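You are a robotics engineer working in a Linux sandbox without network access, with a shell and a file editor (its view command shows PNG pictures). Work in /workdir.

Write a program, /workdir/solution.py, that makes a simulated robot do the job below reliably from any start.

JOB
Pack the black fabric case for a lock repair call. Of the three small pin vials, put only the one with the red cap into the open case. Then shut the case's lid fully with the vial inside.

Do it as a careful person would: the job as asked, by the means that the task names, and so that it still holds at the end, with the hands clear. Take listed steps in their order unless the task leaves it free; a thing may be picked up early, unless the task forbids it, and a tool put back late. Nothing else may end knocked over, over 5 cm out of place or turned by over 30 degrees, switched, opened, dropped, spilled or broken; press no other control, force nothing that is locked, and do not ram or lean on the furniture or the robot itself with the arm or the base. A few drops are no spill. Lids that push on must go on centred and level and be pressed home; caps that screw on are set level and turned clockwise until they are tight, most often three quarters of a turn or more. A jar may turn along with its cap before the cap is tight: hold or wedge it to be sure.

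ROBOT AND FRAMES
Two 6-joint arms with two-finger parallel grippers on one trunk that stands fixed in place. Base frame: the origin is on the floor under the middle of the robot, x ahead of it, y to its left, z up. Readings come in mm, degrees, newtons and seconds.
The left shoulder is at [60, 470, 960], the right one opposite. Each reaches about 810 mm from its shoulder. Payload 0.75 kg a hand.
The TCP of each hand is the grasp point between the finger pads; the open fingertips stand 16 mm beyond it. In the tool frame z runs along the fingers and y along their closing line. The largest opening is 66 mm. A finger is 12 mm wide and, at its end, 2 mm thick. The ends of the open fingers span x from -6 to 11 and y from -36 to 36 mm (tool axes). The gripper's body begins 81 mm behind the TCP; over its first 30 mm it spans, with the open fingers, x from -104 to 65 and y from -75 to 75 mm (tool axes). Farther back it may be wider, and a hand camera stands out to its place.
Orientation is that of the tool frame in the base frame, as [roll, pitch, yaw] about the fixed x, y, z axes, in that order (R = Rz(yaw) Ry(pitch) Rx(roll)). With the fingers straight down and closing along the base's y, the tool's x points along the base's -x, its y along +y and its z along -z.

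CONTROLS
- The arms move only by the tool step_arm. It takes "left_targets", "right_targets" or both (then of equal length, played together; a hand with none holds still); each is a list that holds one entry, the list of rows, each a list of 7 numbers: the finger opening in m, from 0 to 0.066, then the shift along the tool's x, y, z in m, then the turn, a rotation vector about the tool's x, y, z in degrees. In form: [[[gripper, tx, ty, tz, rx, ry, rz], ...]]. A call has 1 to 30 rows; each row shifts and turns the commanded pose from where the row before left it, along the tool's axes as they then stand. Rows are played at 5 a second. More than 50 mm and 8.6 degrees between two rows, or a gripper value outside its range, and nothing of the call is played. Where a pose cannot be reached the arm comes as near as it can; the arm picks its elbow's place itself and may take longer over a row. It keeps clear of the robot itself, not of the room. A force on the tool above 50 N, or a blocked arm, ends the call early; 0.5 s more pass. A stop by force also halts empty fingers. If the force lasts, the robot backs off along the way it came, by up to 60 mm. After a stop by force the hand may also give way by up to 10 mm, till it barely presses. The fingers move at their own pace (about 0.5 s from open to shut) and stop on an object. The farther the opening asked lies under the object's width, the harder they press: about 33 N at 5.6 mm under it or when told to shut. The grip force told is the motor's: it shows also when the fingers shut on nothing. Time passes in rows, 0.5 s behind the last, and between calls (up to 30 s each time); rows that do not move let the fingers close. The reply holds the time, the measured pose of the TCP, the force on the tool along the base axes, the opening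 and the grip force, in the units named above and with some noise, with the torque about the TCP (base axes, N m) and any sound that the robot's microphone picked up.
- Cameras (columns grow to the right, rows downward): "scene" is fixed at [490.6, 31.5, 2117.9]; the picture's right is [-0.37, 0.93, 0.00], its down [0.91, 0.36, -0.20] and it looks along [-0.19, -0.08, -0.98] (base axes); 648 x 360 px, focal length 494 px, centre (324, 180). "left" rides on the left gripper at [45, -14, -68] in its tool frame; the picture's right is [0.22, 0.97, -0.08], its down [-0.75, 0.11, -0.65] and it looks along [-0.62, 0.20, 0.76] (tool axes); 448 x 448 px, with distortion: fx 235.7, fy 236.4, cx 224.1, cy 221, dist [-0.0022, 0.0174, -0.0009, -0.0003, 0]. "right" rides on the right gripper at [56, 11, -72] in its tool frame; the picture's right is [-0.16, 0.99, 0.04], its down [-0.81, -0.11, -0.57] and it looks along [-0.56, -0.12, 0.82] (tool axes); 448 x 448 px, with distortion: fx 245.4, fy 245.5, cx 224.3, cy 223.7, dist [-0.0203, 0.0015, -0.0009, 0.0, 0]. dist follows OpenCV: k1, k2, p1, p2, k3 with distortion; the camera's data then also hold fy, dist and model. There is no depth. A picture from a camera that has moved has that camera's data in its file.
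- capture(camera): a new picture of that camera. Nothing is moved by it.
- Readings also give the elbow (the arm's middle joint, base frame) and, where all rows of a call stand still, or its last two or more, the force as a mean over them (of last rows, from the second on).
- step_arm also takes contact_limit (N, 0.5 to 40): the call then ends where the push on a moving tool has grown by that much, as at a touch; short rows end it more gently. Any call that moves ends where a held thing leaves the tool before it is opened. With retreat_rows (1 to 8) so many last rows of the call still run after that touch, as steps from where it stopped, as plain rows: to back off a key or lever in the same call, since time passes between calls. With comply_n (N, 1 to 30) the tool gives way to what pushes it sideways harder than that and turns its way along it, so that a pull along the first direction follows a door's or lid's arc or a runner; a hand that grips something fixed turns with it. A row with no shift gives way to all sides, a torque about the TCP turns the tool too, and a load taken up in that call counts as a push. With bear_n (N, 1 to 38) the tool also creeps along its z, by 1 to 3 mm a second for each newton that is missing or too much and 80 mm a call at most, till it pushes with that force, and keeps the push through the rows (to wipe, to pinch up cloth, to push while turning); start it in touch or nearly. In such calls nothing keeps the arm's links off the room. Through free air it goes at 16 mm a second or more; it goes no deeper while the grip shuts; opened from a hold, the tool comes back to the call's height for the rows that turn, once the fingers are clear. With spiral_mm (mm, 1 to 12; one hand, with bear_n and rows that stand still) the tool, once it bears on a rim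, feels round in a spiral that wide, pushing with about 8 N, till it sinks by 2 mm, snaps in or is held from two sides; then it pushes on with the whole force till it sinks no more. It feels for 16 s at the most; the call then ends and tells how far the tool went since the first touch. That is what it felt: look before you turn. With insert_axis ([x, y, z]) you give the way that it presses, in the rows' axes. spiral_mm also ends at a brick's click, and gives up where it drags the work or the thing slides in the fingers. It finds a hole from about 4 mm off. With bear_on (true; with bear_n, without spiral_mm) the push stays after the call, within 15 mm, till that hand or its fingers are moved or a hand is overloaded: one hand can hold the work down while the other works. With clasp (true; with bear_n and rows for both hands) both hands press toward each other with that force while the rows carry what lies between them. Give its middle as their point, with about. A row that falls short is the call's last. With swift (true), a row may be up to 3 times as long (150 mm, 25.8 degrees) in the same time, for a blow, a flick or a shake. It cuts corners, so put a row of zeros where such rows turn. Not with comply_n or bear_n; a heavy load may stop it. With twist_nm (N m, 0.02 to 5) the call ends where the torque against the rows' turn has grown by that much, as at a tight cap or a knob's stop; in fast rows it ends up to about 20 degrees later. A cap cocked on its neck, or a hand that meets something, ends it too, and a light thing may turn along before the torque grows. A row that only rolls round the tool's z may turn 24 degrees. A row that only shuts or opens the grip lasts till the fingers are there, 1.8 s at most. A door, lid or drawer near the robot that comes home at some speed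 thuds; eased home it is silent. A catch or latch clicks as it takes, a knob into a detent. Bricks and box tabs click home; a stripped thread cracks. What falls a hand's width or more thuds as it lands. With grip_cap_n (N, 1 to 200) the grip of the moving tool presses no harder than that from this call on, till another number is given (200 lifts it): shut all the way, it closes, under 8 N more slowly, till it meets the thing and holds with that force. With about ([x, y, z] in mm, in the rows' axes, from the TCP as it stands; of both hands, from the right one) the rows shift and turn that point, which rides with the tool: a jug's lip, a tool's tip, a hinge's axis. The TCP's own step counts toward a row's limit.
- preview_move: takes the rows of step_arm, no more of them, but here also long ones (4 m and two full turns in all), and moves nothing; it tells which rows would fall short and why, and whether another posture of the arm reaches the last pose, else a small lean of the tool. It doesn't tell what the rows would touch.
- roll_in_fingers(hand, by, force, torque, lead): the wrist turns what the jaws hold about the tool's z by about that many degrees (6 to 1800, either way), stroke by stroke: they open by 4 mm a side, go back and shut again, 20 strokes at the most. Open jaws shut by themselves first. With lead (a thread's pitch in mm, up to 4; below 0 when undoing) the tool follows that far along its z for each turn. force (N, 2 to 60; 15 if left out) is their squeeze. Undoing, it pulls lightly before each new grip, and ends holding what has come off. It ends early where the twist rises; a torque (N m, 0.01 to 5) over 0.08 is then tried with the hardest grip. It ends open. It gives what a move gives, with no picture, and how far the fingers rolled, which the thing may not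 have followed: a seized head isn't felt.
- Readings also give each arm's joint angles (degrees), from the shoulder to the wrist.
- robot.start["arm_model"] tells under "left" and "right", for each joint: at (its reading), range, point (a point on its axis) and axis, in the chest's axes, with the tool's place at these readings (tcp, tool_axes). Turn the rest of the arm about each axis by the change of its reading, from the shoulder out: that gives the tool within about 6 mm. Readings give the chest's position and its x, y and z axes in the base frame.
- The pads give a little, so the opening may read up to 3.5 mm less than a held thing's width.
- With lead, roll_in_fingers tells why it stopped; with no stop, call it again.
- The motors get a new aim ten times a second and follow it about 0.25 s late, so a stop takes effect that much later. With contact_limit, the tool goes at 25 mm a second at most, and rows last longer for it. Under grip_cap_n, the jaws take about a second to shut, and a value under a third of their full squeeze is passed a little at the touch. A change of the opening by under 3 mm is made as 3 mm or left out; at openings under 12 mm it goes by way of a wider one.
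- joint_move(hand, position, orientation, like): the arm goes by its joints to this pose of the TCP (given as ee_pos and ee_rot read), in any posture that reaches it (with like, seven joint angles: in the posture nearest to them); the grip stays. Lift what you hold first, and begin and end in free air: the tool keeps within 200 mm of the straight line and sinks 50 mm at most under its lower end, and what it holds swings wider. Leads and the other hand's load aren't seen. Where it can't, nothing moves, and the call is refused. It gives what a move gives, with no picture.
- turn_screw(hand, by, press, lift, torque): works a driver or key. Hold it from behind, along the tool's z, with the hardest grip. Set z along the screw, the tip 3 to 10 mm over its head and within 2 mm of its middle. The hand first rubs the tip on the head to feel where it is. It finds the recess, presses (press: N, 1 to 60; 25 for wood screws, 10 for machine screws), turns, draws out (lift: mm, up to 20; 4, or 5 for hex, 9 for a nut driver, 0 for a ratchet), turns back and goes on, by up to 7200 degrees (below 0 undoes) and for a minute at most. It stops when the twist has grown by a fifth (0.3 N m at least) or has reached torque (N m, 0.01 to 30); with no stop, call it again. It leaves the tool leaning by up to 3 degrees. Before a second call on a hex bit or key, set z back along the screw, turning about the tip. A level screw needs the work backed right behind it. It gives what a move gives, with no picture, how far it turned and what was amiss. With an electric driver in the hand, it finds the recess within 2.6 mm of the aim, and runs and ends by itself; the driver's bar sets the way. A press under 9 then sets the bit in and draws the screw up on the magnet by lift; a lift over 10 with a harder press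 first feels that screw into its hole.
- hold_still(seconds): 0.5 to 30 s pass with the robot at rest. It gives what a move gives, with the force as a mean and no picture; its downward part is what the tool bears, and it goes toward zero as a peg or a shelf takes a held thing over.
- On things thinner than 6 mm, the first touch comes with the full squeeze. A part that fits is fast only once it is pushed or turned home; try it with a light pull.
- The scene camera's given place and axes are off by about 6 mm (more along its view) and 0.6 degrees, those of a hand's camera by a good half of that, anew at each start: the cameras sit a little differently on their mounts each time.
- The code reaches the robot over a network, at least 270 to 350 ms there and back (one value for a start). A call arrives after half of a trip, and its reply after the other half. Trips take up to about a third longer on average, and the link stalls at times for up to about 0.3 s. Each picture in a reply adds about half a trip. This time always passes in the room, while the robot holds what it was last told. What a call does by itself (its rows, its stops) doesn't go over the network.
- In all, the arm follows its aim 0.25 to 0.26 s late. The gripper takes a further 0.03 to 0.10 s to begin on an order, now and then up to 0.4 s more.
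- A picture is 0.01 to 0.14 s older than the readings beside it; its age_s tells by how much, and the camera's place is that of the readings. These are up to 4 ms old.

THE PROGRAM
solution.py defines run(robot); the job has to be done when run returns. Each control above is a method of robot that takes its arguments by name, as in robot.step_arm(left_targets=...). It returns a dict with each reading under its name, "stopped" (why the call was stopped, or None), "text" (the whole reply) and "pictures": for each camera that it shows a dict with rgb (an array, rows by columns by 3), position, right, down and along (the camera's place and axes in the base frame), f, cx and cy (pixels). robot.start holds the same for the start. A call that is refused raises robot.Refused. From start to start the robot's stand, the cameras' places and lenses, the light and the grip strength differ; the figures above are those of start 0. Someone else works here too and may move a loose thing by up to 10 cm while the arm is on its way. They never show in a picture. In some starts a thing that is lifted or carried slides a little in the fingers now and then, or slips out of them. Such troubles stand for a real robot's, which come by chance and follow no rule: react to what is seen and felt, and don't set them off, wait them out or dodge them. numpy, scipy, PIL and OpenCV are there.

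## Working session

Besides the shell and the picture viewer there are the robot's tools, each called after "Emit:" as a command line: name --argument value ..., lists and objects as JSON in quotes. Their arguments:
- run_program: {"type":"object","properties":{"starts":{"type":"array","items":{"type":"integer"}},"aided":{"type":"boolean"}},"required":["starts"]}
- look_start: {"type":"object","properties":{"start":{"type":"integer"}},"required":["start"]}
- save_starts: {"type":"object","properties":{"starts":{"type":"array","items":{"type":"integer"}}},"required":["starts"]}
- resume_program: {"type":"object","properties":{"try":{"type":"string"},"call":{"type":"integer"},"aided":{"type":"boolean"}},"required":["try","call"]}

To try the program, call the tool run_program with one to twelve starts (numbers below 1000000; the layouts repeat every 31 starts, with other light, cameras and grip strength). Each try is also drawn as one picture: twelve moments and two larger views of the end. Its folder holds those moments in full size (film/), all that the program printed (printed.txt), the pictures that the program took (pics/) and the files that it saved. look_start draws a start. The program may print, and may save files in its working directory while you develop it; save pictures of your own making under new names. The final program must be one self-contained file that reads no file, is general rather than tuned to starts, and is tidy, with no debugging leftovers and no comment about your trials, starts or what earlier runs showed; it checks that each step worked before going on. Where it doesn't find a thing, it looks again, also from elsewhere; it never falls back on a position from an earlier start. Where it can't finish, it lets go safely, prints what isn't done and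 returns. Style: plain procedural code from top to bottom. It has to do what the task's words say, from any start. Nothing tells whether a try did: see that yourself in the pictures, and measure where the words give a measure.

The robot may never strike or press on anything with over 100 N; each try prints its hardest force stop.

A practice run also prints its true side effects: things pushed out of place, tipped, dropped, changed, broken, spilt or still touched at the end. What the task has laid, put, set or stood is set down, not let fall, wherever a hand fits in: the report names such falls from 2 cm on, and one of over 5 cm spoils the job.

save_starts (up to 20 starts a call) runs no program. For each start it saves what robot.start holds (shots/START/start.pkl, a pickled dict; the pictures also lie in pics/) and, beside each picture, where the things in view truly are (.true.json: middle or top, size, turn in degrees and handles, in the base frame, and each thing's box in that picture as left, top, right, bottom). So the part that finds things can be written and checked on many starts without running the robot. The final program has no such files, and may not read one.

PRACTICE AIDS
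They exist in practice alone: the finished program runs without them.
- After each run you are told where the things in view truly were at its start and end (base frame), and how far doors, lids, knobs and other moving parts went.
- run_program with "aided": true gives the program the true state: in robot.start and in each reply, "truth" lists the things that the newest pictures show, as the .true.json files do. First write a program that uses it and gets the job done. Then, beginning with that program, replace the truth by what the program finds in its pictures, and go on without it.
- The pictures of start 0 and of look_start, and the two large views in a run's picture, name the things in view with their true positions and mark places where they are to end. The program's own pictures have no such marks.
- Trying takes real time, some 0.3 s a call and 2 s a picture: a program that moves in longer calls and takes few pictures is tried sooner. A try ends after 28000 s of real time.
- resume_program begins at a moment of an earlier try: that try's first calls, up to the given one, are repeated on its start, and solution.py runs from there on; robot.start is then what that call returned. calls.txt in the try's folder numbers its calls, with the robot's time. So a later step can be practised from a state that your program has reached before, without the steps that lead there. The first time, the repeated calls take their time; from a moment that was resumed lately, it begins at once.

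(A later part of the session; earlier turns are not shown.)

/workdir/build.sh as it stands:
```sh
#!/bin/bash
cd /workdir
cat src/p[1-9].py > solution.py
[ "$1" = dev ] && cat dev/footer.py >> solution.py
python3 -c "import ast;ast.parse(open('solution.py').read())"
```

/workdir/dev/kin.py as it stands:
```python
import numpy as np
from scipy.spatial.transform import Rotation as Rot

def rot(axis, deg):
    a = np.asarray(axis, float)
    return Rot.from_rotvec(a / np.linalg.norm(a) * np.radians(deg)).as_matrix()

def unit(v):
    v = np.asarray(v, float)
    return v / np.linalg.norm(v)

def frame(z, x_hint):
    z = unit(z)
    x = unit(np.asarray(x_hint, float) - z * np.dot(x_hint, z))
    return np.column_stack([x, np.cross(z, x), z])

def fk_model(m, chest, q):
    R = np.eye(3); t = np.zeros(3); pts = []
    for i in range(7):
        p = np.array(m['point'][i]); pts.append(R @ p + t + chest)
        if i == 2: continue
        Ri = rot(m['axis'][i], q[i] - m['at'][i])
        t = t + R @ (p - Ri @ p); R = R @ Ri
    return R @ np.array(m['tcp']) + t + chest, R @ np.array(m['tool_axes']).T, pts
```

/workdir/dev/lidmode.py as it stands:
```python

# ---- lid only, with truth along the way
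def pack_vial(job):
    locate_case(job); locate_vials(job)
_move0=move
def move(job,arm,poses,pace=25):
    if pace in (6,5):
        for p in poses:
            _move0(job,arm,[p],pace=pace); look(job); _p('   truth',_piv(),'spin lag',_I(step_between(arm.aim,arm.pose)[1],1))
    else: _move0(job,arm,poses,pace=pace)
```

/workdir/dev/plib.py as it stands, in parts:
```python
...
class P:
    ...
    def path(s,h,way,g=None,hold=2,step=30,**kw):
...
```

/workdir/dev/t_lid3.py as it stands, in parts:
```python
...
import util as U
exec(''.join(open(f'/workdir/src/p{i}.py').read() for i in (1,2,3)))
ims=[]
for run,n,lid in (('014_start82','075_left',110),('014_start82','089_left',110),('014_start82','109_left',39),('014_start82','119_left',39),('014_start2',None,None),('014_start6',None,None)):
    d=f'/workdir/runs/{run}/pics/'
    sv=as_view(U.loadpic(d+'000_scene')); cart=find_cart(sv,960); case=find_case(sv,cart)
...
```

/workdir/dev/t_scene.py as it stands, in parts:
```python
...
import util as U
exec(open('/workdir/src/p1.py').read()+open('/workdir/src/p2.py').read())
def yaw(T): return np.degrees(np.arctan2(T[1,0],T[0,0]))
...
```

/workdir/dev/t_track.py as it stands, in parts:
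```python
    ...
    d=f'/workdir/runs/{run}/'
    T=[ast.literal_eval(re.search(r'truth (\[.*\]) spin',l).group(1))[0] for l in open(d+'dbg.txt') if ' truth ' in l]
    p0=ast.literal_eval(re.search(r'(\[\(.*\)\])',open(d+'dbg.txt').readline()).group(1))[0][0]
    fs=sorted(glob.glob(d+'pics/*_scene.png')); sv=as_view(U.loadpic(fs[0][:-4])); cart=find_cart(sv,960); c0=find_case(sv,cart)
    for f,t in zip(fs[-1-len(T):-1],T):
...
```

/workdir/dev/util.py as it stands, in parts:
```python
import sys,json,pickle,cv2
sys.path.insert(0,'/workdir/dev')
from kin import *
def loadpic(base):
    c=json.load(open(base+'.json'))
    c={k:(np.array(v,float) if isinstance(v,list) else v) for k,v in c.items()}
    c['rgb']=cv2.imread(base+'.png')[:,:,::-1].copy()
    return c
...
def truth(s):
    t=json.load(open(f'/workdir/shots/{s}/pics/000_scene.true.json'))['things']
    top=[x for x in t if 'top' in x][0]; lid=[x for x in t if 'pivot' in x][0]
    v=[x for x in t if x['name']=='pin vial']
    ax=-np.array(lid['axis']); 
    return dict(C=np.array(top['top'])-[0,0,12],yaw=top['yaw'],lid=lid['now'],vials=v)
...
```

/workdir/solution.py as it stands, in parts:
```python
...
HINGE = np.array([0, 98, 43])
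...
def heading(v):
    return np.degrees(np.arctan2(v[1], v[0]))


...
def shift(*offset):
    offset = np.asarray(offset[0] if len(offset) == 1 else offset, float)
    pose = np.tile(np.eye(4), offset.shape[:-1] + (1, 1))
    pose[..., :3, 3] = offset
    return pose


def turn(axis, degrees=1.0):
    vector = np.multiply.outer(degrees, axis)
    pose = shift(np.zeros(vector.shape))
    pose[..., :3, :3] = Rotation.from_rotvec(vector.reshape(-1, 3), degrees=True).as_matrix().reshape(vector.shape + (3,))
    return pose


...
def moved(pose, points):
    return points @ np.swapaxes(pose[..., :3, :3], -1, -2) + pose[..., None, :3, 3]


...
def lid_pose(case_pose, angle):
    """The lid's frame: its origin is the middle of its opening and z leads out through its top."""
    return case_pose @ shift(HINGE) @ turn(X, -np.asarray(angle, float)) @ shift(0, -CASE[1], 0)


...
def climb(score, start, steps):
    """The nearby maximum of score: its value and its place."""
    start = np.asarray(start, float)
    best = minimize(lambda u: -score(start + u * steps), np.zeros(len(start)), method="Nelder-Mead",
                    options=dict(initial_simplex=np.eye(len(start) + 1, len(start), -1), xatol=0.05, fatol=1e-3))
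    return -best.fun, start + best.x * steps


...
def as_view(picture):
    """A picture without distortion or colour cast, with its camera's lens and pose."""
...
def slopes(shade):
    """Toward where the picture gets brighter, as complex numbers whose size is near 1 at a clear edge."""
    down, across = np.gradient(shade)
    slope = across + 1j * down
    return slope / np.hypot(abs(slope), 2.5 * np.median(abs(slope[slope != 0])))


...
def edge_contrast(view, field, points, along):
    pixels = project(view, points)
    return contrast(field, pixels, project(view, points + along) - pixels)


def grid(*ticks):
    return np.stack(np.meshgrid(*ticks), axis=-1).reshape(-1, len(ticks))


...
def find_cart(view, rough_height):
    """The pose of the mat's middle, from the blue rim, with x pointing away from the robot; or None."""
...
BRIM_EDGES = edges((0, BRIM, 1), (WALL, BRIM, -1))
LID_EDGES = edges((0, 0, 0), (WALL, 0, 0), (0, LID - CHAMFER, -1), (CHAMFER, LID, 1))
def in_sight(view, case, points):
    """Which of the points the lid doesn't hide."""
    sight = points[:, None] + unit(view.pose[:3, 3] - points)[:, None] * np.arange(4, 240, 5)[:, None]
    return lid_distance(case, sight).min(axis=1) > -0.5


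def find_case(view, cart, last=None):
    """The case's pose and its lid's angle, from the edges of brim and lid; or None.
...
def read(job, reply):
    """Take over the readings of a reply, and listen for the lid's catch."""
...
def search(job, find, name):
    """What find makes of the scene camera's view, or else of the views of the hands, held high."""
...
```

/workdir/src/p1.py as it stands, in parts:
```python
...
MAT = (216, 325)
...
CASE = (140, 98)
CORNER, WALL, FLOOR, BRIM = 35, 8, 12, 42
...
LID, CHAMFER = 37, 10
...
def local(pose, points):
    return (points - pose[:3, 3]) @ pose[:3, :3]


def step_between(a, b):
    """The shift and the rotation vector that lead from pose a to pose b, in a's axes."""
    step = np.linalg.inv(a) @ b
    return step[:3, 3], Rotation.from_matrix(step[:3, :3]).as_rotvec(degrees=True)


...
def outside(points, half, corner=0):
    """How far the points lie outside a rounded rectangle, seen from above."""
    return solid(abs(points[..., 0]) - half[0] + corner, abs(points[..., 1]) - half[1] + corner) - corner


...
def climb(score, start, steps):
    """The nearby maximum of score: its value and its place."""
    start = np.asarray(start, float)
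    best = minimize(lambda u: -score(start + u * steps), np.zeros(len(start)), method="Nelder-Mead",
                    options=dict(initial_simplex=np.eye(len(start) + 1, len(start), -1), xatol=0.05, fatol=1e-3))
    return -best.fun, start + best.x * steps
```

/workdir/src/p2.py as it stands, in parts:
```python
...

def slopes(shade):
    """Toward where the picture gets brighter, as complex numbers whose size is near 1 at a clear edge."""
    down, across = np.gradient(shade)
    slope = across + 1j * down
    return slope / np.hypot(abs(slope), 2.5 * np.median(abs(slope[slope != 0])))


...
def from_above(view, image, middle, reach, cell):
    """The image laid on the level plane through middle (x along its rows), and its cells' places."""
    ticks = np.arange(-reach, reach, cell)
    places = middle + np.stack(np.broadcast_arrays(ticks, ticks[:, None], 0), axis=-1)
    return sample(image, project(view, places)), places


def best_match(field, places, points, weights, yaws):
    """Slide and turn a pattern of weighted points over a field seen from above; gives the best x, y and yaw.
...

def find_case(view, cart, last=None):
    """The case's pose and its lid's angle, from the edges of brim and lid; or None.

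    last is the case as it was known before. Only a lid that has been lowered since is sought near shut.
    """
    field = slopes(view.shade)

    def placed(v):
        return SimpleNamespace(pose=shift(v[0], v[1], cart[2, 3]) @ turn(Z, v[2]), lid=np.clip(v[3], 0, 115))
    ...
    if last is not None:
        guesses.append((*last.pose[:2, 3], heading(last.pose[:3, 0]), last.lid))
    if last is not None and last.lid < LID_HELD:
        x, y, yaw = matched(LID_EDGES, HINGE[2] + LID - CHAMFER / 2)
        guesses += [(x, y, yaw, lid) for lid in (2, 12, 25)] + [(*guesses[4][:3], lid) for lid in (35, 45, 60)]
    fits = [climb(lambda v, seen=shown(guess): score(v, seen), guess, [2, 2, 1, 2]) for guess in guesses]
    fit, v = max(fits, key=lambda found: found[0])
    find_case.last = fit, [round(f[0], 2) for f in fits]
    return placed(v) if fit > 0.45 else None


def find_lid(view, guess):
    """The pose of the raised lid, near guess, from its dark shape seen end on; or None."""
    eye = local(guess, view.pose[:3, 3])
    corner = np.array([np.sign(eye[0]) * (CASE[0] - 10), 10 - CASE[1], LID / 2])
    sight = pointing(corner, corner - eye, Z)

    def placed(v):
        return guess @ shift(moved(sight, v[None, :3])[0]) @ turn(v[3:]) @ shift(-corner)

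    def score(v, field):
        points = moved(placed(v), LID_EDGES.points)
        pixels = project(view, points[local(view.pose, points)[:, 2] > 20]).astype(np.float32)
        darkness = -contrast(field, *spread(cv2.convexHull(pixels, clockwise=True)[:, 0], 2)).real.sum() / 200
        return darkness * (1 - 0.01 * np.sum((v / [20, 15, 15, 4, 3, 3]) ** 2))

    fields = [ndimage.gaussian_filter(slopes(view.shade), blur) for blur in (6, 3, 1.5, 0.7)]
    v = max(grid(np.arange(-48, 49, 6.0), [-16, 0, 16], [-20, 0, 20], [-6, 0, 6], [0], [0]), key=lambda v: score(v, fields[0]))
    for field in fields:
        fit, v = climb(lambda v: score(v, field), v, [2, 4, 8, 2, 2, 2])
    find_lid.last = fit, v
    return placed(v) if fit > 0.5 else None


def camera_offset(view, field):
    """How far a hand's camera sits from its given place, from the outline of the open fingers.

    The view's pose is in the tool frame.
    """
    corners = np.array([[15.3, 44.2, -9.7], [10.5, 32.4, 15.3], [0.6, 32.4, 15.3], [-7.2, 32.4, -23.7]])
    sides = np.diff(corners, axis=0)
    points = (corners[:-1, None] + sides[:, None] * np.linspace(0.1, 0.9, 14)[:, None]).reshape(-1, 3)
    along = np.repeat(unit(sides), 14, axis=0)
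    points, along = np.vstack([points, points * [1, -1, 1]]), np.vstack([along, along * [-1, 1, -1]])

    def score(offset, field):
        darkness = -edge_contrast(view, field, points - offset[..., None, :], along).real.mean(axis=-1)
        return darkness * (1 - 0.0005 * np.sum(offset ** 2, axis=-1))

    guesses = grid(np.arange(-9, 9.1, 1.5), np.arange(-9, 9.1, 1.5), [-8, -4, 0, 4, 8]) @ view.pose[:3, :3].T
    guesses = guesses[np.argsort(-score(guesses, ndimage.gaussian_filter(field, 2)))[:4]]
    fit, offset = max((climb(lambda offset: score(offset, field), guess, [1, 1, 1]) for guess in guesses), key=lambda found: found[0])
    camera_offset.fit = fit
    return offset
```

```bash
cd /workdir && cat > dev/t_track2.py <<'EOF'
import sys,time,glob,re,ast; sys.path.insert(0,'/workdir/dev')
import util as U
exec(''.join(open(f'/workdir/src/p{i}.py').read() for i in (1,2,3)))
def track(view,cart,last,lid):
    field = slopes(view.shade)
    def placed(v):
        return SimpleNamespace(pose=last.pose@shift(v[0], v[1], 0) @ turn(Z, v[2]), lid=np.clip(v[3], 0, 115))
    def parts(v):
        case = placed(v)
        return (case.pose, BRIM_EDGES), (lid_pose(case.pose, case.lid), LID_EDGES)
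    def shown(v):
        return [in_sight(view, placed(v), moved(pose, part.points)) for pose, part in parts(v)]
    def score(v, seen):
        brim, lid = (edge_contrast(view, field, moved(pose, part.points), part.along @ pose[:3, :3].T) * keep
                     for (pose, part), keep in zip(parts(v), seen))
        upward = max(np.cos(np.radians(placed(v).lid)), 0)
        return (brim.real @ BRIM_EDGES.signs + upward * lid.real @ LID_EDGES.signs + 0.6 * np.sum(lid ** 2).real) / len(brim)
    seen=shown([0,0,0,lid])
    G=grid([-6,0,6],np.arange(-24,25,3),[-4.5,-3,-1.5,0,1.5,3,4.5],lid+np.array([-4,-2,0,2,4]))
    G=sorted(G,key=lambda v:-score(v,seen))[:5]
    fits=[climb(lambda v:score(v,seen),g,[2,2,1,2]) for g in G]
    fit,v=max(fits,key=lambda f:f[0]); return placed(v),fit,[round(f[0],2) for f in fits]
for run in sys.argv[1:]:
    d=f'/workdir/runs/{run}/'
    T=[ast.literal_eval(re.search(r'truth (\[.*\]) spin',l).group(1))[0] for l in open(d+'dbg.txt') if ' truth ' in l]
    p0=ast.literal_eval(re.search(r'(\[\(.*\)\])',open(d+'dbg.txt').readline()).group(1))[0][0]
    fs=sorted(glob.glob(d+'pics/*_scene.png')); sv=as_view(U.loadpic(fs[0][:-4])); cart=find_cart(sv,960); c=c0=find_case(sv,cart)
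    for k,(f,t) in enumerate(zip(fs[-1-len(T):-1],T[:8])):
        if k%2==0: continue
        t0=time.time(); c,fit,al=track(as_view(U.loadpic(f[:-4])),cart,c,c0.lid-(k+1)/8*(c0.lid-45))
        print(f[-13:-10],'hinge',(moved(c.pose,HINGE[None])-moved(c0.pose,HINGE[None]))[0,:2].round(),'true',np.subtract(t[0],p0),'yaw',round(heading(c.pose[:3,0])-heading(c0.pose[:3,0]),1),'lid',round(c.lid),t[1],'fit',al,round(time.time()-t0,1))
EOF
python3 dev/t_track2.py 013_start20; ./build.sh dev && cat dev/lidmode.py >> solution.py
```

```text
023 hinge [ -7. -15.] true [ -7. -14.   0.] yaw -2.9 lid 96 95.4 fit [np.float64(1.01), np.float64(0.91), np.float64(1.01), np.float64(1.01), np.float64(1.01)] 0.5
027 hinge [-18. -26.] true [-19. -26.   7.] yaw -4.6 lid 83 81.4 fit [np.float64(0.47), np.float64(0.5), np.float64(0.47), np.float64(0.47), np.float64(0.47)] 0.5
031 hinge [-21. -33.] true [-23. -33.   3.] yaw -5.2 lid 63 64.1 fit [np.float64(0.34), np.float64(0.37), np.float64(0.37), np.float64(0.33), np.float64(0.27)] 0.5
035 hinge [-22. -40.] true [-24. -40.   1.] yaw -5.7 lid 43 47.9 fit [np.float64(0.39), np.float64(0.39), np.float64(0.39), np.float64(0.28), np.float64(0.25)] 0.5
```

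Emit:
run_program --starts '[2,6,12,33]' --aided true

```text
start 2: the program ran to its end; ended at 69 s after 47 calls; force stops 0; side effects: none; picture: runs/016_start2/film.png
truly, at the start (base frame, mm): pin vial middle [546.0, 243.0, 966.0], turned -3.0 degrees; programmer case top [580.0, -51.0, 967.0], turned -3.0 degrees; programmer case lid middle [588.0, 92.0, 1089.0], turned to 101.6 degrees (shut 0.0, open 110.0); pin vial middle [611.0, 329.0, 966.0], turned -3.0 degrees
truly, at the end (base frame, mm): pin vial middle [546.0, 243.0, 966.0], turned -3.0 degrees; programmer case lid middle [573.0, -80.0, 1023.0], turned to -0.0 degrees (shut 0.0, open 110.0); pin vial middle [611.0, 329.0, 966.0], turned -3.0 degrees
truly, parts that move: programmer case lid turns from 0 (shut) to 110 (open) degrees: 101.6 at the start, -0 to 101.6 on the way, -0 at the end; top tool cabinet drawer slides from 0 (shut) to 375 (open) mm: 0 at the start, 0 to 0 on the way, 0 at the end; second tool cabinet drawer slides from 0 (shut) to 375 (open) mm: 0 at the start, 0 to 0 on the way, 0 at the end; third tool cabinet drawer slides from 0 (shut) to 375 (open) mm: 0 at the start, 0 to 0 on the way, 0 at the end
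Done: the red-capped vial is in the case, and the lid has clicked shut.

start 6: the program ran to its end; ended at 71 s after 48 calls; force stops 0; side effects: none; picture: runs/016_start6/film.png
truly, at the start (base frame, mm): pin vial middle [467.0, 158.0, 962.0], turned -2.0 degrees; programmer case top [506.0, -135.0, 964.0], turned -2.0 degrees; programmer case lid middle [512.0, 20.0, 1078.0], turned to 110.0 degrees (shut 0.0, open 110.0); pin vial middle [530.0, 246.0, 962.0], turned -2.0 degrees; programmer case middle [506.0, -135.0, 973.0], turned -2.0 degrees
truly, at the end (base frame, mm): pin vial middle [467.0, 158.0, 962.0], turned -2.0 degrees; programmer case lid middle [506.0, -130.0, 1020.0], turned to -0.0 degrees (shut 0.0, open 110.0); pin vial middle [530.0, 246.0, 962.0], turned -2.0 degrees; programmer case middle [506.0, -130.0, 973.0], turned -1.0 degrees
truly, parts that move: programmer case lid turns from 0 (shut) to 110 (open) degrees: 110 at the start, -0 to 110 on the way, -0 at the end; top tool cabinet drawer slides from 0 (shut) to 375 (open) mm: 0 at the start, 0 to 0 on the way, 0 at the end; second tool cabinet drawer slides from 0 (shut) to 375 (open) mm: 0 at the start, 0 to 0 on the way, 0 at the end; third tool cabinet drawer slides from 0 (shut) to 375 (open) mm: 0 at the start, 0 to 0 on the way, 0 at the end
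Done: the red-capped vial is in the case, and the lid has clicked shut.

start 12: the program ran to its end; ended at 70 s after 45 calls; force stops 0; side effects: none; picture: runs/016_start12/film.png
truly, at the start (base frame, mm): pin vial middle [476.0, 260.0, 972.0], turned 1.0 degrees; programmer case top [529.0, -31.0, 972.0], turned 1.0 degrees; programmer case lid middle [528.0, 124.0, 1086.0], turned to 110.0 degrees (shut 0.0, open 110.0); pin vial middle [536.0, 351.0, 972.0], turned 1.0 degrees; pin vial middle [596.0, 261.0, 972.0], turned 1.0 degrees
truly, at the end (base frame, mm): pin vial middle [476.0, 260.0, 972.0], turned 1.0 degrees; programmer case lid middle [526.0, -59.0, 1028.0], turned to -0.0 degrees (shut 0.0, open 110.0); pin vial middle [536.0, 351.0, 972.0], turned 1.0 degrees; pin vial middle [596.0, 261.0, 972.0], turned 1.0 degrees
truly, parts that move: programmer case lid turns from 0 (shut) to 110 (open) degrees: 110 at the start, -0 to 110 on the way, -0 at the end; top tool cabinet drawer slides from 0 (shut) to 375 (open) mm: 0 at the start, 0 to 0 on the way, 0 at the end; second tool cabinet drawer slides from 0 (shut) to 375 (open) mm: 0 at the start, 0 to 0 on the way, 0 at the end; third tool cabinet drawer slides from 0 (shut) to 375 (open) mm: 0 at the start, 0 to 0 on the way, 0 at the end
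Done: the red-capped vial is in the case, and the lid has clicked shut.

start 33: the program ran to its end; ended at 75 s after 47 calls; force stops 0; side effects: none; picture: runs/016_start33/film.png
truly, at the start (base frame, mm): pin vial middle [546.0, 243.0, 966.0], turned -3.0 degrees; programmer case top [580.0, -51.0, 967.0], turned -3.0 degrees; programmer case lid middle [588.0, 92.0, 1089.0], turned to 101.6 degrees (shut 0.0, open 110.0); pin vial middle [611.0, 329.0, 966.0], turned -3.0 degrees
truly, at the end (base frame, mm): pin vial middle [546.0, 243.0, 966.0], turned -3.0 degrees; programmer case lid middle [579.0, -61.0, 1023.0], turned to -0.0 degrees (shut 0.0, open 110.0); pin vial middle [611.0, 329.0, 966.0], turned -3.0 degrees
truly, parts that move: programmer case lid turns from 0 (shut) to 110 (open) degrees: 101.6 at the start, -0 to 101.6 on the way, -0 at the end; top tool cabinet drawer slides from 0 (shut) to 375 (open) mm: 0 at the start, 0 to 0 on the way, 0 at the end; second tool cabinet drawer slides from 0 (shut) to 375 (open) mm: 0 at the start, 0 to 0 on the way, 0 at the end; third tool cabinet drawer slides from 0 (shut) to 375 (open) mm: 0 at the start, 0 to 0 on the way, 0 at the end
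Done: the red-capped vial is in the case, and the lid has clicked shut.
```

```bash
cd /workdir && for s in 2 6 12 33; do echo $s; grep "plan_lid_grip" runs/016_start$s/dbg.txt | cut -c20-120;  python3 dev/t_track2.py 016_start$s; done; sed 's/  */ /g; s/, /,/g' runs/016_start2/dbg.txt | cut -c1-130 | sed -n '10,36p'
```

```text
2
n_lid_grip {'arm': 'left', 'grip': [-122, -30, 18], 'start': [369, 101, 1112], 'worth': 36.0, 'ease':
024 hinge [ 4. -7.] true [ 4. -7.  0.] yaw 0.3 lid 89 88.0 fit [np.float64(1.19), np.float64(1.19), np.float64(1.19), np.float64(1.03), np.float64(1.19)] 0.5
028 hinge [  5. -13.] true [  6. -13.   0.] yaw -1.5 lid 78 74.6 fit [np.float64(0.73), np.float64(0.74), np.float64(0.74), np.float64(0.74), np.float64(0.63)] 0.5
032 hinge [  7. -23.] true [  7. -23.   0.] yaw -4.1 lid 60 60.8 fit [np.float64(0.59), np.float64(0.64), np.float64(0.6), np.float64(0.64), np.float64(0.63)] 0.5
036 hinge [ 13. -31.] true [ 13. -31.   1.] yaw -7.1 lid 46 46.8 fit [np.float64(0.5), np.float64(0.5), np.float64(0.5), np.float64(0.5), np.float64(0.48)] 0.5
6
n_lid_grip {'arm': 'left', 'grip': [-122, -10, 18], 'start': [299, 18, 1085], 'worth': 27.7, 'ease': 
026 hinge [ 0. -2.] true [ 0. -1.  0.] yaw -0.4 lid 96 95.5 fit [np.float64(1.09), np.float64(1.09), np.float64(1.09), np.float64(1.09), np.float64(1.09)] 0.5
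030 hinge [-2.  0.] true [0. 1. 0.] yaw 1.0 lid 79 79.0 fit [np.float64(0.7), np.float64(0.7), np.float64(0.7), np.float64(0.7), np.float64(0.69)] 0.5
034 hinge [-2.  3.] true [-2.  3.  1.] yaw 1.5 lid 62 62.2 fit [np.float64(0.52), np.float64(0.51), np.float64(0.51), np.float64(0.52), np.float64(0.52)] 0.5
038 hinge [-2.  5.] true [-2.  5.  1.] yaw 2.1 lid 42 45.8 fit [np.float64(0.59), np.float64(0.59), np.float64(0.59), np.float64(0.49), np.float64(0.59)] 0.5
12
n_lid_grip {'arm': 'left', 'grip': [-122, -30, 18], 'start': [310, 135, 1107], 'worth': 36.1, 'ease':
022 hinge [  3. -12.] true [  2. -12.   0.] yaw -2.2 lid 95 94.8 fit [np.float64(1.06), np.float64(1.06), np.float64(1.06), np.float64(1.06), np.float64(1.05)] 0.5
026 hinge [  3. -18.] true [  3. -17.   0.] yaw -3.2 lid 79 79.0 fit [np.float64(0.66), np.float64(0.63), np.float64(0.63), np.float64(0.67), np.float64(0.63)] 0.5
030 hinge [  8. -25.] true [  7. -24.   0.] yaw -5.1 lid 68 63.3 fit [np.float64(0.47), np.float64(0.47), np.float64(0.48), np.float64(0.47), np.float64(0.47)] 0.5
034 hinge [ 12. -29.] true [ 11. -29.   0.] yaw -7.5 lid 42 46.4 fit [np.float64(0.45), np.float64(0.45), np.float64(0.45), np.float64(0.45), np.float64(0.41)] 0.5
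33
n_lid_grip {'arm': 'left', 'grip': [-122, -30, 18], 'start': [381, 101, 1112], 'worth': 35.3, 'ease':
024 hinge [ 2. -5.] true [ 2. -5.  2.] yaw -0.2 lid 89 88.0 fit [np.float64(1.22), np.float64(1.22), np.float64(1.22), np.float64(1.06), np.float64(1.22)] 0.5
028 hinge [ 4. -8.] true [ 3. -9.  2.] yaw -2.3 lid 75 74.4 fit [np.float64(0.89), np.float64(0.89), np.float64(0.89), np.float64(0.89), np.float64(0.89)] 0.5
032 hinge [  8. -10.] true [  5. -11.   4.] yaw -4.0 lid 60 60.6 fit [np.float64(0.56), np.float64(0.55), np.float64(0.48), np.float64(0.47), np.float64(0.57)] 0.5
036 hinge [ 13. -11.] true [  7. -11.   7.] yaw -4.5 lid 41 45.2 fit [np.float64(0.51), np.float64(0.51), np.float64(0.51), np.float64(0.51), np.float64(0.47)] 0.5
 10 13.2 sight_lid fit 0.83 [-49.0,10.2,1.9,2.1,4.6,-0.8] cam [-2.7,1.5,-0.9] [([585.0,47.0,997.0],101.6)]
 11 17.0 move l [394.2,59.9,1128.2] lag [-2,2,-3] w 65.9 F[-5,12,-2] 
 11 17.0 settle err [-1.2,0.1,-2.3]
 12 17.0 sight_lid fit 1.35 [6.0,-0.5,-12.1,0.1,-0.4,1.6] cam [-2.7,1.5,-1.0] [([585.0,47.0,997.0],101.6)]
 13 19.2 move l [396.7,61.7,1127.9] lag [-1,0,2] w 65.9 F[-1,-2,5] 
 14 20.7 move l [396.0,63.6,1121.3] lag [0,0,2] w 65.9 F[1,-2,5] 
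 14 20.7 settle err [0.4,0.1,-0.8]
 15 22.9 move l [439.0,59.0,1117.7] lag [-2,1,-3] w 65.9 F[-8,13,-1] 
 16 24.3 move l [439.8,56.8,1122.5] lag [-2,1,-2] w 65.9 F[-8,14,-2] 
 16 24.3 settle err [-0.4,-0.7,0.4]
 17 25.9 move l [440.5,56.7,1121.9] lag [-1,1,-3] w 34.3 F[-6,15,0] 
 18 27.7 move l [441.3,43.3,1126.7] lag [0,3,-3] w 34.3 F[-7,14,-2] 
 19 27.7 truth [([588.0,42.0,997.0],94.7)] spin lag [-0.3,0.1,0.6]
 20 30.1 move l [442.2,28.3,1129.9] lag [2,3,-2] w 34.0 F[-6,16,-2] 
 21 30.1 truth [([589.0,40.0,997.0],88.0)] spin lag [-0.4,-0.2,0.5]
 22 32.4 move l [441.2,11.4,1131.7] lag [2,2,-1] w 34.0 F[-5,17,-1] 
 23 32.4 truth [([589.0,37.0,997.0],81.0)] spin lag [-0.3,-0.2,1.0]
 24 34.7 move l [441.5,-2.8,1131.3] lag [3,4,0] w 34.0 F[-6,18,-2] 
 25 34.7 truth [([591.0,34.0,997.0],74.6)] spin lag [-0.4,-0.2,0.7]
 26 37.0 move l [439.8,-19.6,1129.2] lag [3,3,1] w 34.0 F[-6,20,-1] 
 27 37.0 truth [([591.0,29.0,997.0],67.6)] spin lag [-0.6,-0.4,1.0]
 28 39.2 move l [439.3,-35.2,1125.4] lag [3,2,3] w 33.8 F[-6,17,-2] 
 29 39.2 truth [([592.0,24.0,997.0],60.8)] spin lag [-0.9,-0.3,1.1]
 30 41.6 move l [439.6,-49.1,1120.0] lag [4,3,4] w 33.8 F[-6,21,0] 
 31 41.6 truth [([596.0,18.0,997.0],54.2)] spin lag [-0.7,-0.5,1.2]
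 32 43.8 move l [438.6,-62.8,1112.7] lag [4,2,6] w 34.0 F[-8,22,0] 
 33 43.8 truth [([598.0,16.0,998.0],46.8)] spin lag [-1.1,-0.5,1.2]
```

```bash
cd /workdir && python3 - <<'EOF'
s=open('src/p2.py').read()
old=s[s.index('    fields = [ndimage.gaussian_filter(slopes(view.shade), blur) for blur in (6, 3, 1.5, 0.7)]'):s.index('def camera_offset')]
new='''    def refined(v):
        for field in fields:
            fit, v = climb(lambda v: score(v, field), v, [2, 4, 8, 2, 2, 2])
        return fit, v

    fields = [ndimage.gaussian_filter(slopes(view.shade), blur) for blur in (6, 3, 1.5, 0.7)]
    guesses = grid(np.arange(-60, 61, 6.0), [-24, -8, 8, 24], [-25, 0, 25], np.arange(-10, 11, 5), [-5, 0, 5], [0])
    fit, v = max(map(refined, sorted(guesses, key=lambda v: -score(v, fields[0]))[:6]), key=lambda found: found[0])
    find_lid.last = fit, v
    return placed(v) if fit > 0.5 else None


'''
open('src/p2.py','w').write(s.replace(old,new))
EOF
python3 dev/t_lid3.py
```

```text
014_start82 /075_left 0.48 [-15.6  22.6  -7.    5.2   0.5   2.8] 1.2
014_start82 /089_left 0.5 [-13.9  24.9 -18.4   0.4   0.4  -0.6] 1.2
014_start82 /109_left 0.69 [ 61.3 -43.3  -6.4 -17.6  -4.6   0.3] 1.3
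    [-102.1   15.5   59. ] [-17.6  -4.6   0.3] eye [-299.   18.  -17.]
014_start82 /119_left 0.54 [  8.1 -16.3   3.6 -13.2   1.2  -6.4] 1.1
    [-107.5  -10.4   11.3] [-13.2   1.2  -6.4] eye [-294.  -66.   -7.]
014_start2 /078_left 0.82 [-46.4   6.9  -1.9   1.5   4.5   2.1] 1.5
    [-127.3  -28.2  -27.2] [1.5 4.5 2.1] eye [-273.   25.   38.]
014_start6 /069_left 1.11 [ 41.1 -31.    6.7  -2.8  -5.6  -0.1] 1.3
    [-94.8  -5.9  57. ] [-2.8 -5.6 -0.1] eye [-296.   62.  -11.]
```

```bash
cd /workdir && sed 's/np.arange(-10, 11, 5), \[-5, 0, 5\], \[0\]/np.arange(-25, 26, 5), [-15,-10,-5, 0, 5,10,15], [0]/; s/fit > 0.5 else/fit > 0.3 else/' src/p2.py > /tmp/p2.py && sed "s#for i in (1,2,3)))#for i in (1,2,3))); exec(open('/tmp/p2.py').read())#" dev/t_lid3.py > /tmp/t.py && python3 /tmp/t.py; cat runs/014_start82/pics/075_left.json
```

```text
014_start82 /075_left 0.48 [-15.6  22.6  -7.    5.2   0.5   2.8] 3.8
    [-135.8  -42.7    7.8] [5.2 0.5 2.8] eye [-272.  -25.   14.]
014_start82 /089_left 0.5 [-13.9  24.9 -18.4   0.4   0.4  -0.6] 4.0
    [-140.3  -44.5    1.4] [ 0.4  0.4 -0.6] eye [-243.  -48.   10.]
014_start82 /109_left 0.69 [ 61.3 -43.3  -6.4 -17.6  -4.6   0.3] 4.2
    [-102.1   15.5   59. ] [-17.6  -4.6   0.3] eye [-299.   18.  -17.]
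014_start82 /119_left 0.57 [  7.2 -11.5 -14.1 -15.7   8.7   0.5] 3.9
    [-134.8   -9.2    4.5] [-15.7   8.7   0.5] eye [-268.  -45.  -18.]
014_start2 /078_left 0.82 [-46.4   6.9  -1.9   1.5   4.5   2.1] 4.7
    [-127.3  -28.2  -27.2] [1.5 4.5 2.1] eye [-273.   25.   38.]
014_start6 /069_left 1.11 [ 41.1 -31.    6.7  -2.8  -5.6  -0.1] 4.3
    [-94.8  -5.9  57. ] [-2.8 -5.6 -0.1] eye [-296.   62.  -11.]
{"position": [365.2, 267.9, 1146.5], "right": [0.4336, 0.7417, -0.5118], "down": [0.2441, 0.45, 0.8591], "along": [0.8674, -0.4974, 0.014], "f": 287.9, "cx": 212.5, "cy": 220.3, "fy": 287.7, "dist": [-0.0502, 0.0394, -0.0007, -0.0009, 0], "model": "radial", "age_s": 0.035}
```

View /workdir/z.png

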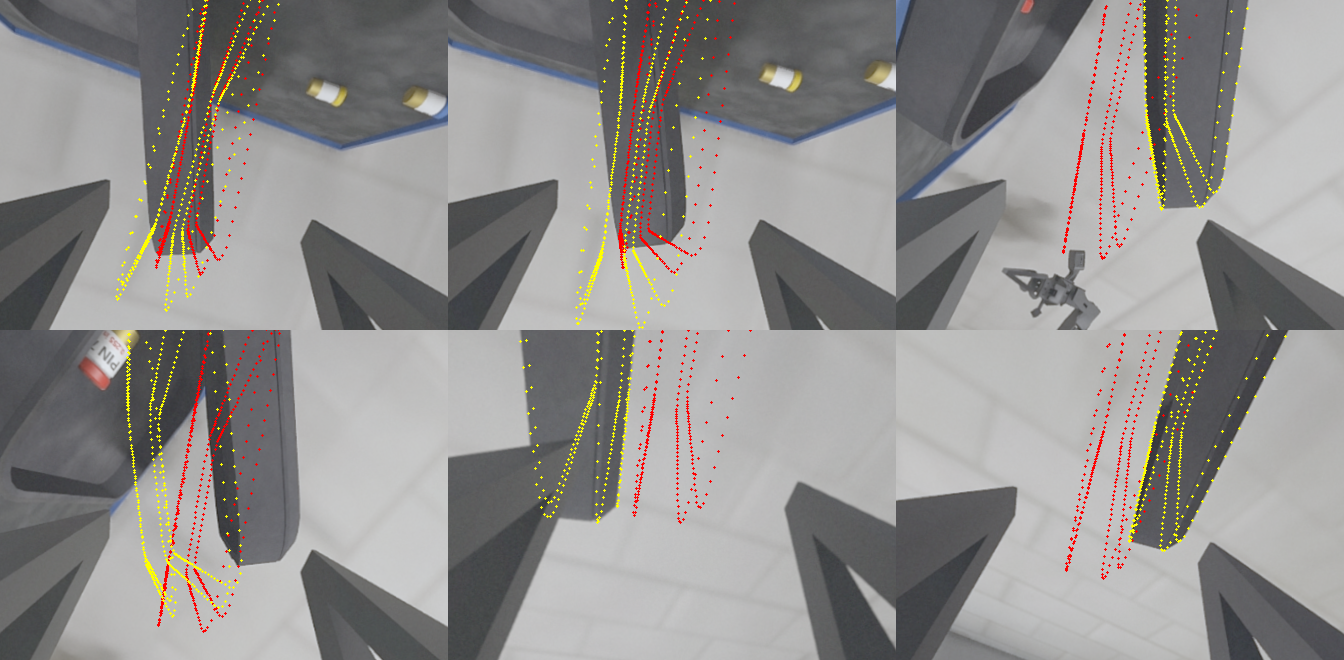

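```bash
cd /workdir && python3 - <<'EOF'
s=open('src/p2.py').read()
s=s.replace('''def slopes(shade):
    """Toward where the picture gets brighter, as complex numbers whose size is near 1 at a clear edge."""
    down, across = np.gradient(shade)
    slope = across + 1j * down
    return slope / np.hypot(abs(slope), 2.5 * np.median(abs(slope[slope != 0])))
''','''def slopes(shade, faint=0):
    """Toward where the picture gets brighter, as complex numbers whose size is near 1 at a clear edge.

    An edge is clear if it is well above both the picture's grain and the slope called faint.
    """
    down, across = np.gradient(shade)
    slope = across + 1j * down
    return slope / np.hypot(abs(slope), max(faint, 2.5 * np.median(abs(slope[slope != 0]))))
''')
s=s.replace("fields = [ndimage.gaussian_filter(slopes(view.shade), blur) for blur in (6, 3, 1.5, 0.7)]","fields = [slopes(ndimage.gaussian_filter(view.shade, blur), faint=0.3 / (blur + 1)) for blur in (6, 3, 1)]")
open('src/p2.py','w').write(s)
EOF
python3 dev/t_lid3.py
cat > dev/t_lid4.py <<'EOF'
import sys,time,pickle,glob,re,ast; sys.path.insert(0,'/workdir/dev')
import util as U
exec(''.join(open(f'/workdir/src/p{i}.py').read() for i in (1,2,3)))
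for d in sorted(glob.glob('/workdir/runs/01[2346]_start*')):
    if d.endswith(('start16','start82')): continue
    sv=as_view(U.loadpic(d+'/pics/000_scene')); cart=find_cart(sv,960); case=find_case(sv,cart)
    fs=sorted(glob.glob(d+'/pics/*_left.png')+glob.glob(d+'/pics/*_right.png'))[-2:]
    g=g0=lid_pose(case.pose,case.lid); out=d[-11:]
    for f in fs:
        v=as_view(U.loadpic(f[:-4])); L=find_lid(v,g)
        if L is None: out+=f' NONE {find_lid.last[0]:.2f}'; continue
        out+=f' | {find_lid.last[0]:.2f} {local(g0,moved(L,np.array([[-122,-22,18.]]))[0]).round()} {step_between(g0,L)[1].round()}'; g=L
    print(re.sub(r'\.(?=[ \]])','',re.sub(' +',' ',out)),flush=True)
EOF
python3 dev/t_lid4.py
```

```text
014_start82 /075_left 0.75 [ -5.2 -10.   11.3 -13.1  -1.7   1.2] 1.1
    [-109.5  -16.6   -1. ] [-13.1  -1.7   1.2] eye [-298.  -55.   22.]
014_start82 /089_left 0.74 [ -7.  -12.6   7.3 -12.8  -2.7   0.8] 1.1
    [-112.4  -12.3   -1.8] [-12.8  -2.7   0.8] eye [-272.  -75.    9.]
014_start82 /109_left 0.61 [ 61.3 -43.9  -6.1 -17.8  -4.6   0.6] 1.2
    [-101.9   15.7   58.9] [-17.8  -4.6   0.6] eye [-299.   19.  -16.]
014_start82 /119_left 0.64 [ 33.6 -42.2 -16.4 -14.6  -7.    0.4] 1.1
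    [-128.2   22.3   33.7] [-14.6  -7.    0.4] eye [-282.  -74.  -12.]
014_start2 /078_left 0.7 [-46.7   6.6  -5.6   2.3   4.5  -0.2] 1.3
    [-127.4  -26.2  -27. ] [ 2.3  4.5 -0.2] eye [-275.   17.   38.]
014_start6 /069_left 1.03 [ 40.3 -30.6   2.8  -2.9  -5.9  -0.7] 1.2
    [-97.   -3.3  56. ] [-2.9 -5.9 -0.7] eye [-294.   58.   -9.]
/012_start0 | 0.96 [-115 -9 22] [ 0 -1 1] | 1.18 [-115 -10 20] [ 1 -2 3]
012_start14 | 1.34 [-122 -27 23] [ 2 -0 1] | 1.48 [-124 -25 23] [ 2 -1 1]
012_start15 | 1.20 [-113 -11 35] [-0 -2 -1] | 1.40 [-116 -9 33] [-1 -1 -0]
012_start20 | 0.88 [-129 -5 26] [-10 -3 2] | 1.41 [-134 -16 24] [-11 -3 3]
012_start25 | 1.21 [-110 -9 39] [-3 -2 1] | 1.53 [-114 -12 37] [-4 -2 3]
/012_start3 | 1.16 [-117 -27 13] [-2 1 -0] | 1.37 [-117 -26 13] [-2 1 0]
013_start20 | 0.82 [-125 -8 31] [-9 -3 1] | 1.45 [-133 -16 29] [-11 -3 3]
014_start11 | 1.18 [-111 -30 34] [ 2 -3 0] | 1.37 [-101 -35 36] [ 3 -2 -1]
014_start12 | 0.90 [-117 -20 -17] [ 5 1 -0] | 1.31 [-118 -22 -16] [5 2 1]
014_start13 | 0.95 [-137 1 -1] [-2 1 3] | 1.25 [-140 3 -0] [-2 1 4]
/014_start2 | 0.70 [-127 -26 -27] [ 2 5 -0] | 1.20 [-131 -22 -24] [2 5 1]
/014_start4 | 1.02 [-133 -9 15] [-1 -0 1] | 1.22 [-133 -9 15] [-1 -0 1]
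/014_start5 | 1.15 [-117 -18 28] [-6 -1 -0] | 1.45 [-117 -17 29] [-7 -1 -1]
014_start51 | 0.79 [-132 -9 28] [-10 -4 1] | 1.27 [-139 -17 25] [-12 -3 2]
/014_start6 | 1.03 [-97 -3 56] [-3 -6 -1] | 1.35 [-96 -9 51] [-4 -6 1]
/014_start8 | 1.29 [-140 -16 11] [2 0 1] | 1.47 [-140 -16 12] [2 1 1]
/014_start9 | 1.19 [-116 -34 20] [ 1 1 -0] | 1.38 [-114 -34 20] [ 1 1 -0]
016_start12 | 0.89 [-114 -22 -13] [5 1 0] | 1.29 [-117 -22 -12] [5 2 1]
/016_start2 | 0.72 [-126 -27 -29] [ 2 5 -0] | 1.21 [-128 -25 -23] [ 3 7 -0]
016_start33 | 0.85 [-135 -27 -26] [ 2 6 -2] | 1.27 [-135 -27 -23] [ 3 7 -1]
/016_start6 | 1.02 [-96 -5 57] [-3 -6 0] | 1.34 [-97 -7 52] [-4 -5 1]
```

View /workdir/z.png

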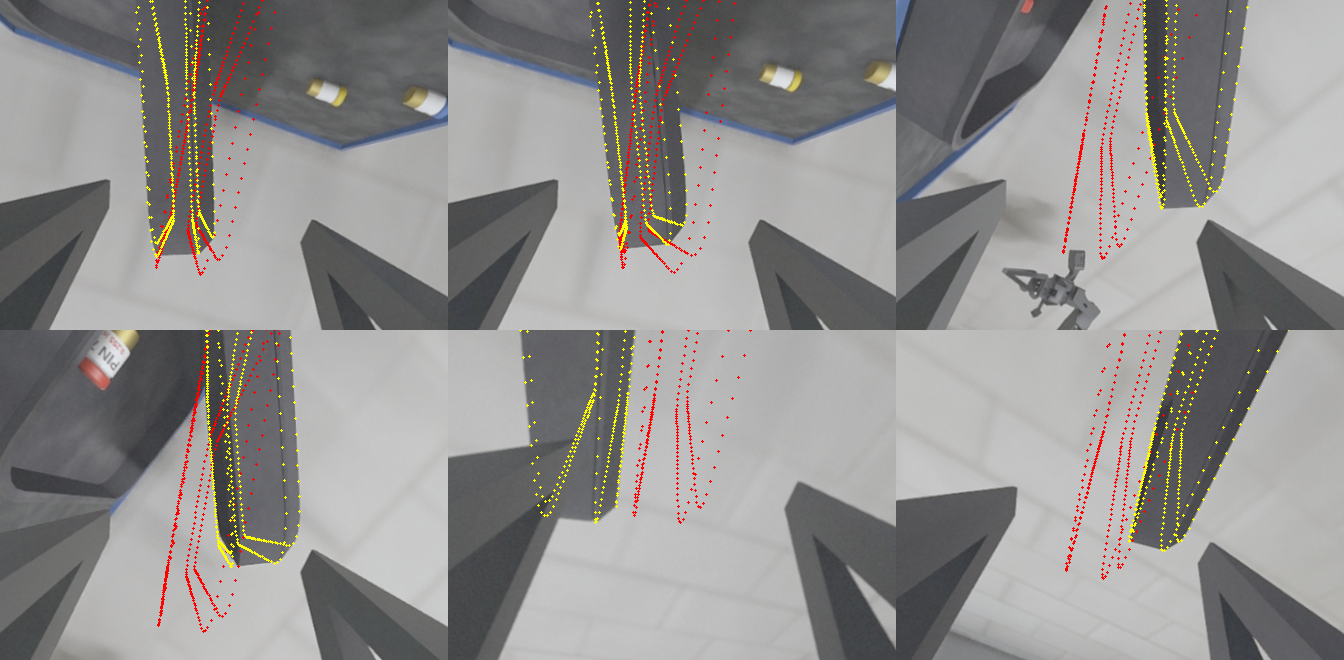

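```bash
cd /workdir && python3 - <<'EOF'
s=open('src/p2.py').read()
old=s[s.index('def find_case(view, cart, last=None):'):s.index('def find_lid(')]
new='''def fit_case(view, cart, guesses):
    """The case's pose and its lid's angle that fit the edges of brim and lid best, from guesses (x, y, yaw, lid)."""
    field = slopes(view.shade)

    def placed(v):
        return SimpleNamespace(pose=shift(v[0], v[1], cart[2, 3]) @ turn(Z, v[2]), lid=np.clip(v[3], 0, 115))

    def parts(v):
        case = placed(v)
        return (case.pose, BRIM_EDGES), (lid_pose(case.pose, case.lid), LID_EDGES)

    def shown(v):
        return [in_sight(view, placed(v), moved(pose, part.points)) for pose, part in parts(v)]

    def score(v, seen):
        brim, lid = (edge_contrast(view, field, moved(pose, part.points), part.along @ pose[:3, :3].T) * keep
                     for (pose, part), keep in zip(parts(v), seen))
        upward = max(np.cos(np.radians(placed(v).lid)), 0)
        return (brim.real @ BRIM_EDGES.signs + upward * lid.real @ LID_EDGES.signs + 0.6 * np.sum(lid ** 2).real) / len(brim)

    guesses = sorted(guesses, key=lambda v: -score(v, shown(v)))[:5]
    fit, v = best_of(climb(lambda v, seen=shown(guess): score(v, seen), guess, [2, 2, 1, 2]) for guess in guesses)
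    case = placed(v)
    case.fit = fit
    return case


def follow_case(view, cart, last, lids, reach):
    """The case, if it has slid by no more than reach since it was last seen and its lid is at about one of these angles."""
    places = moved(last.pose, grid([-5, 0, 5], np.arange(-reach, reach + 1, 3), [0]))[:, :2]
    angles = grid(heading(last.pose[:3, 0]) + np.arange(-reach, reach + 1, 12) / 6, lids)
    return fit_case(view, cart, [(*place, *both) for place in places for both in angles])


def find_case(view, cart, last=None):
    """The case anywhere on the cart; or None. Only a lid that has been lowered since it was last seen is sought near shut."""
    def matched(part, height):
        shade, places = from_above(view, view.shade, cart[:3, 3] + height * Z, 400, 2.5)
        wanted = outside(local(cart, places), MAT) < -2
        if last is not None:
            wanted &= outside(local(last.pose, places), CASE) < 130
        field = ndimage.gaussian_filter(slopes(shade) * wanted, 0.7)
        return best_match(field, places, part.points, part.signs * (part.along[:, :2] @ [1j, -1]), yaws)

    yaws = np.arange(-90, 90, 1.5) if last is None else heading(last.pose[:3, 0]) + np.arange(-36, 37, 1.5)
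    x, y, yaw = matched(BRIM_EDGES, BRIM)
    half_turns = (0, 180) if last is None else (0,)
    found = [fit_case(view, cart, [(x, y, yaw + half_turn, lid) for half_turn in half_turns for lid in range(40, 116, 3)])]
    if last is not None and last.lid < 90:
        shut = matched(LID_EDGES, HINGE[2] + LID - CHAMFER / 2)
        found += [fit_case(view, cart, [(*shut, lid) for lid in (2, 12, 25)]),
                  follow_case(view, cart, last, np.arange(2, last.lid + 14, 4), 6)]
        found[-1].fit += 0.2
    elif last is not None:
        found.append(follow_case(view, cart, last, [last.lid], 6))
    case = max(found, key=lambda case: case.fit)
    find_case.last = case.fit, [round(c.fit, 2) for c in found]
    return case if case.fit > 0.45 else None


'''
s=s.replace(old,new)
s=s.replace("fit, v = max(map(refined, sorted(guesses, key=lambda v: -score(v, fields[0]))[:6]), key=lambda found: found[0])","fit, v = best_of(map(refined, sorted(guesses, key=lambda v: -score(v, fields[0]))[:6]))")
s=s.replace("return placed(v) if fit > 0.5 else None","return placed(v) if fit > 0.45 else None")
s=s.replace("""    fit, offset = max((climb(lambda offset: score(offset, field), guess, [1, 1, 1]) for guess in guesses), key=lambda found: found[0])
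    camera_offset.fit = fit
    return offset""","""    return best_of(climb(lambda offset: score(offset, field), guess, [1, 1, 1]) for guess in guesses)[1]""")
open('src/p2.py','w').write(s)

s=open('src/p1.py').read()
s=s.replace('''    return -best.fun, start + best.x * steps
''','''    return -best.fun, start + best.x * steps


def best_of(maxima):
    return max(maxima, key=lambda found: found[0])
''')
open('src/p1.py','w').write(s)
EOF
cat > dev/t_track3.py <<'EOF'
import sys,time,glob,re,ast; sys.path.insert(0,'/workdir/dev')
import util as U
exec(''.join(open(f'/workdir/src/p{i}.py').read() for i in (1,2,3)))
for run in sys.argv[1:]:
    d=f'/workdir/runs/{run}/'
    T=[ast.literal_eval(re.search(r'truth (\[.*\]) spin',l).group(1))[0] for l in open(d+'dbg.txt') if ' truth ' in l]
    p0=ast.literal_eval(re.search(r'(\[\(.*\)\])',open(d+'dbg.txt').readline()).group(1))[0][0]
    fs=sorted(glob.glob(d+'pics/*_scene.png')); sv=as_view(U.loadpic(fs[0][:-4])); cart=find_cart(sv,960); c=c0=find_case(sv,cart); out=run
    for k,(f,t) in enumerate(zip(fs[-1-len(T):],T+T[-1:])):
        if k<8 and k%2==0: continue
        t0=time.time(); v=as_view(U.loadpic(f[:-4]))
        if k<8: r=c=follow_case(v,cart,c,c0.lid-(k+1)/8*(c0.lid-45)+np.array([-3,0,3]),18)
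        else: r=find_case(v,cart,c)
        if r is None: out+=f' NONE {t[1]}'; continue
        e=np.linalg.norm((moved(r.pose,HINGE[None])-moved(c0.pose,HINGE[None]))[0,:2]-np.subtract(t[0],p0)[:2])
        out+=f' | e{e:.0f} {r.lid:.0f}/{t[1]:.0f} f{r.fit:.2f}'
    print(out,round(time.time()-t0,1),flush=True)
EOF
python3 dev/t_track3.py 013_start20 016_start2 016_start6 016_start12 016_start33
```

```text
013_start20 | e1 96/95 f1.01 | e2 80/81 f0.52 | e2 63/64 f0.37 | e2 43/48 f0.40 | e12 6/48 f0.65 | e12 9/47 f0.64 | e12 9/39 f0.70 | e8 9/23 f1.02 | e2 3/-0 f1.16 | e1 1/-0 f1.21 1.3
016_start2 | e1 89/88 f1.19 | e1 78/75 f0.74 | e0 60/61 f0.64 | e1 46/47 f0.50 | e1 53/45 f0.66 | e2 49/41 f0.65 | e1 22/22 f0.89 | e1 15/16 f0.96 | e2 3/-0 f1.03 | e2 4/-0 f1.02 1.3
016_start6 | e1 96/96 f1.09 | e2 80/79 f0.71 | e1 62/62 f0.53 | e0 42/46 f0.57 | e1 39/44 f0.77 | e1 39/44 f0.77 | e6 8/20 f1.06 | e2 15/14 f1.03 | e1 1/-0 f1.27 | e1 1/-0 f1.26 1.4
016_start12 | e1 95/95 f1.06 | e1 79/79 f0.68 | e1 68/63 f0.49 | e1 42/46 f0.45 | e1 42/46 f0.65 | e2 38/42 f0.67 | e9 8/23 f0.94 | e2 18/16 f0.96 | e1 1/-0 f1.18 | e2 0/-0 f1.17 1.3
016_start33 | e0 89/88 f1.22 | e1 75/74 f0.89 | e3 60/61 f0.57 | e5 44/45 f0.49 | e2 38/42 f0.86 | e2 34/40 f0.84 | e1 21/22 f0.90 | e2 17/17 f0.96 | e1 0/-0 f0.99 | e1 0/-0 f0.98 1.4
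```

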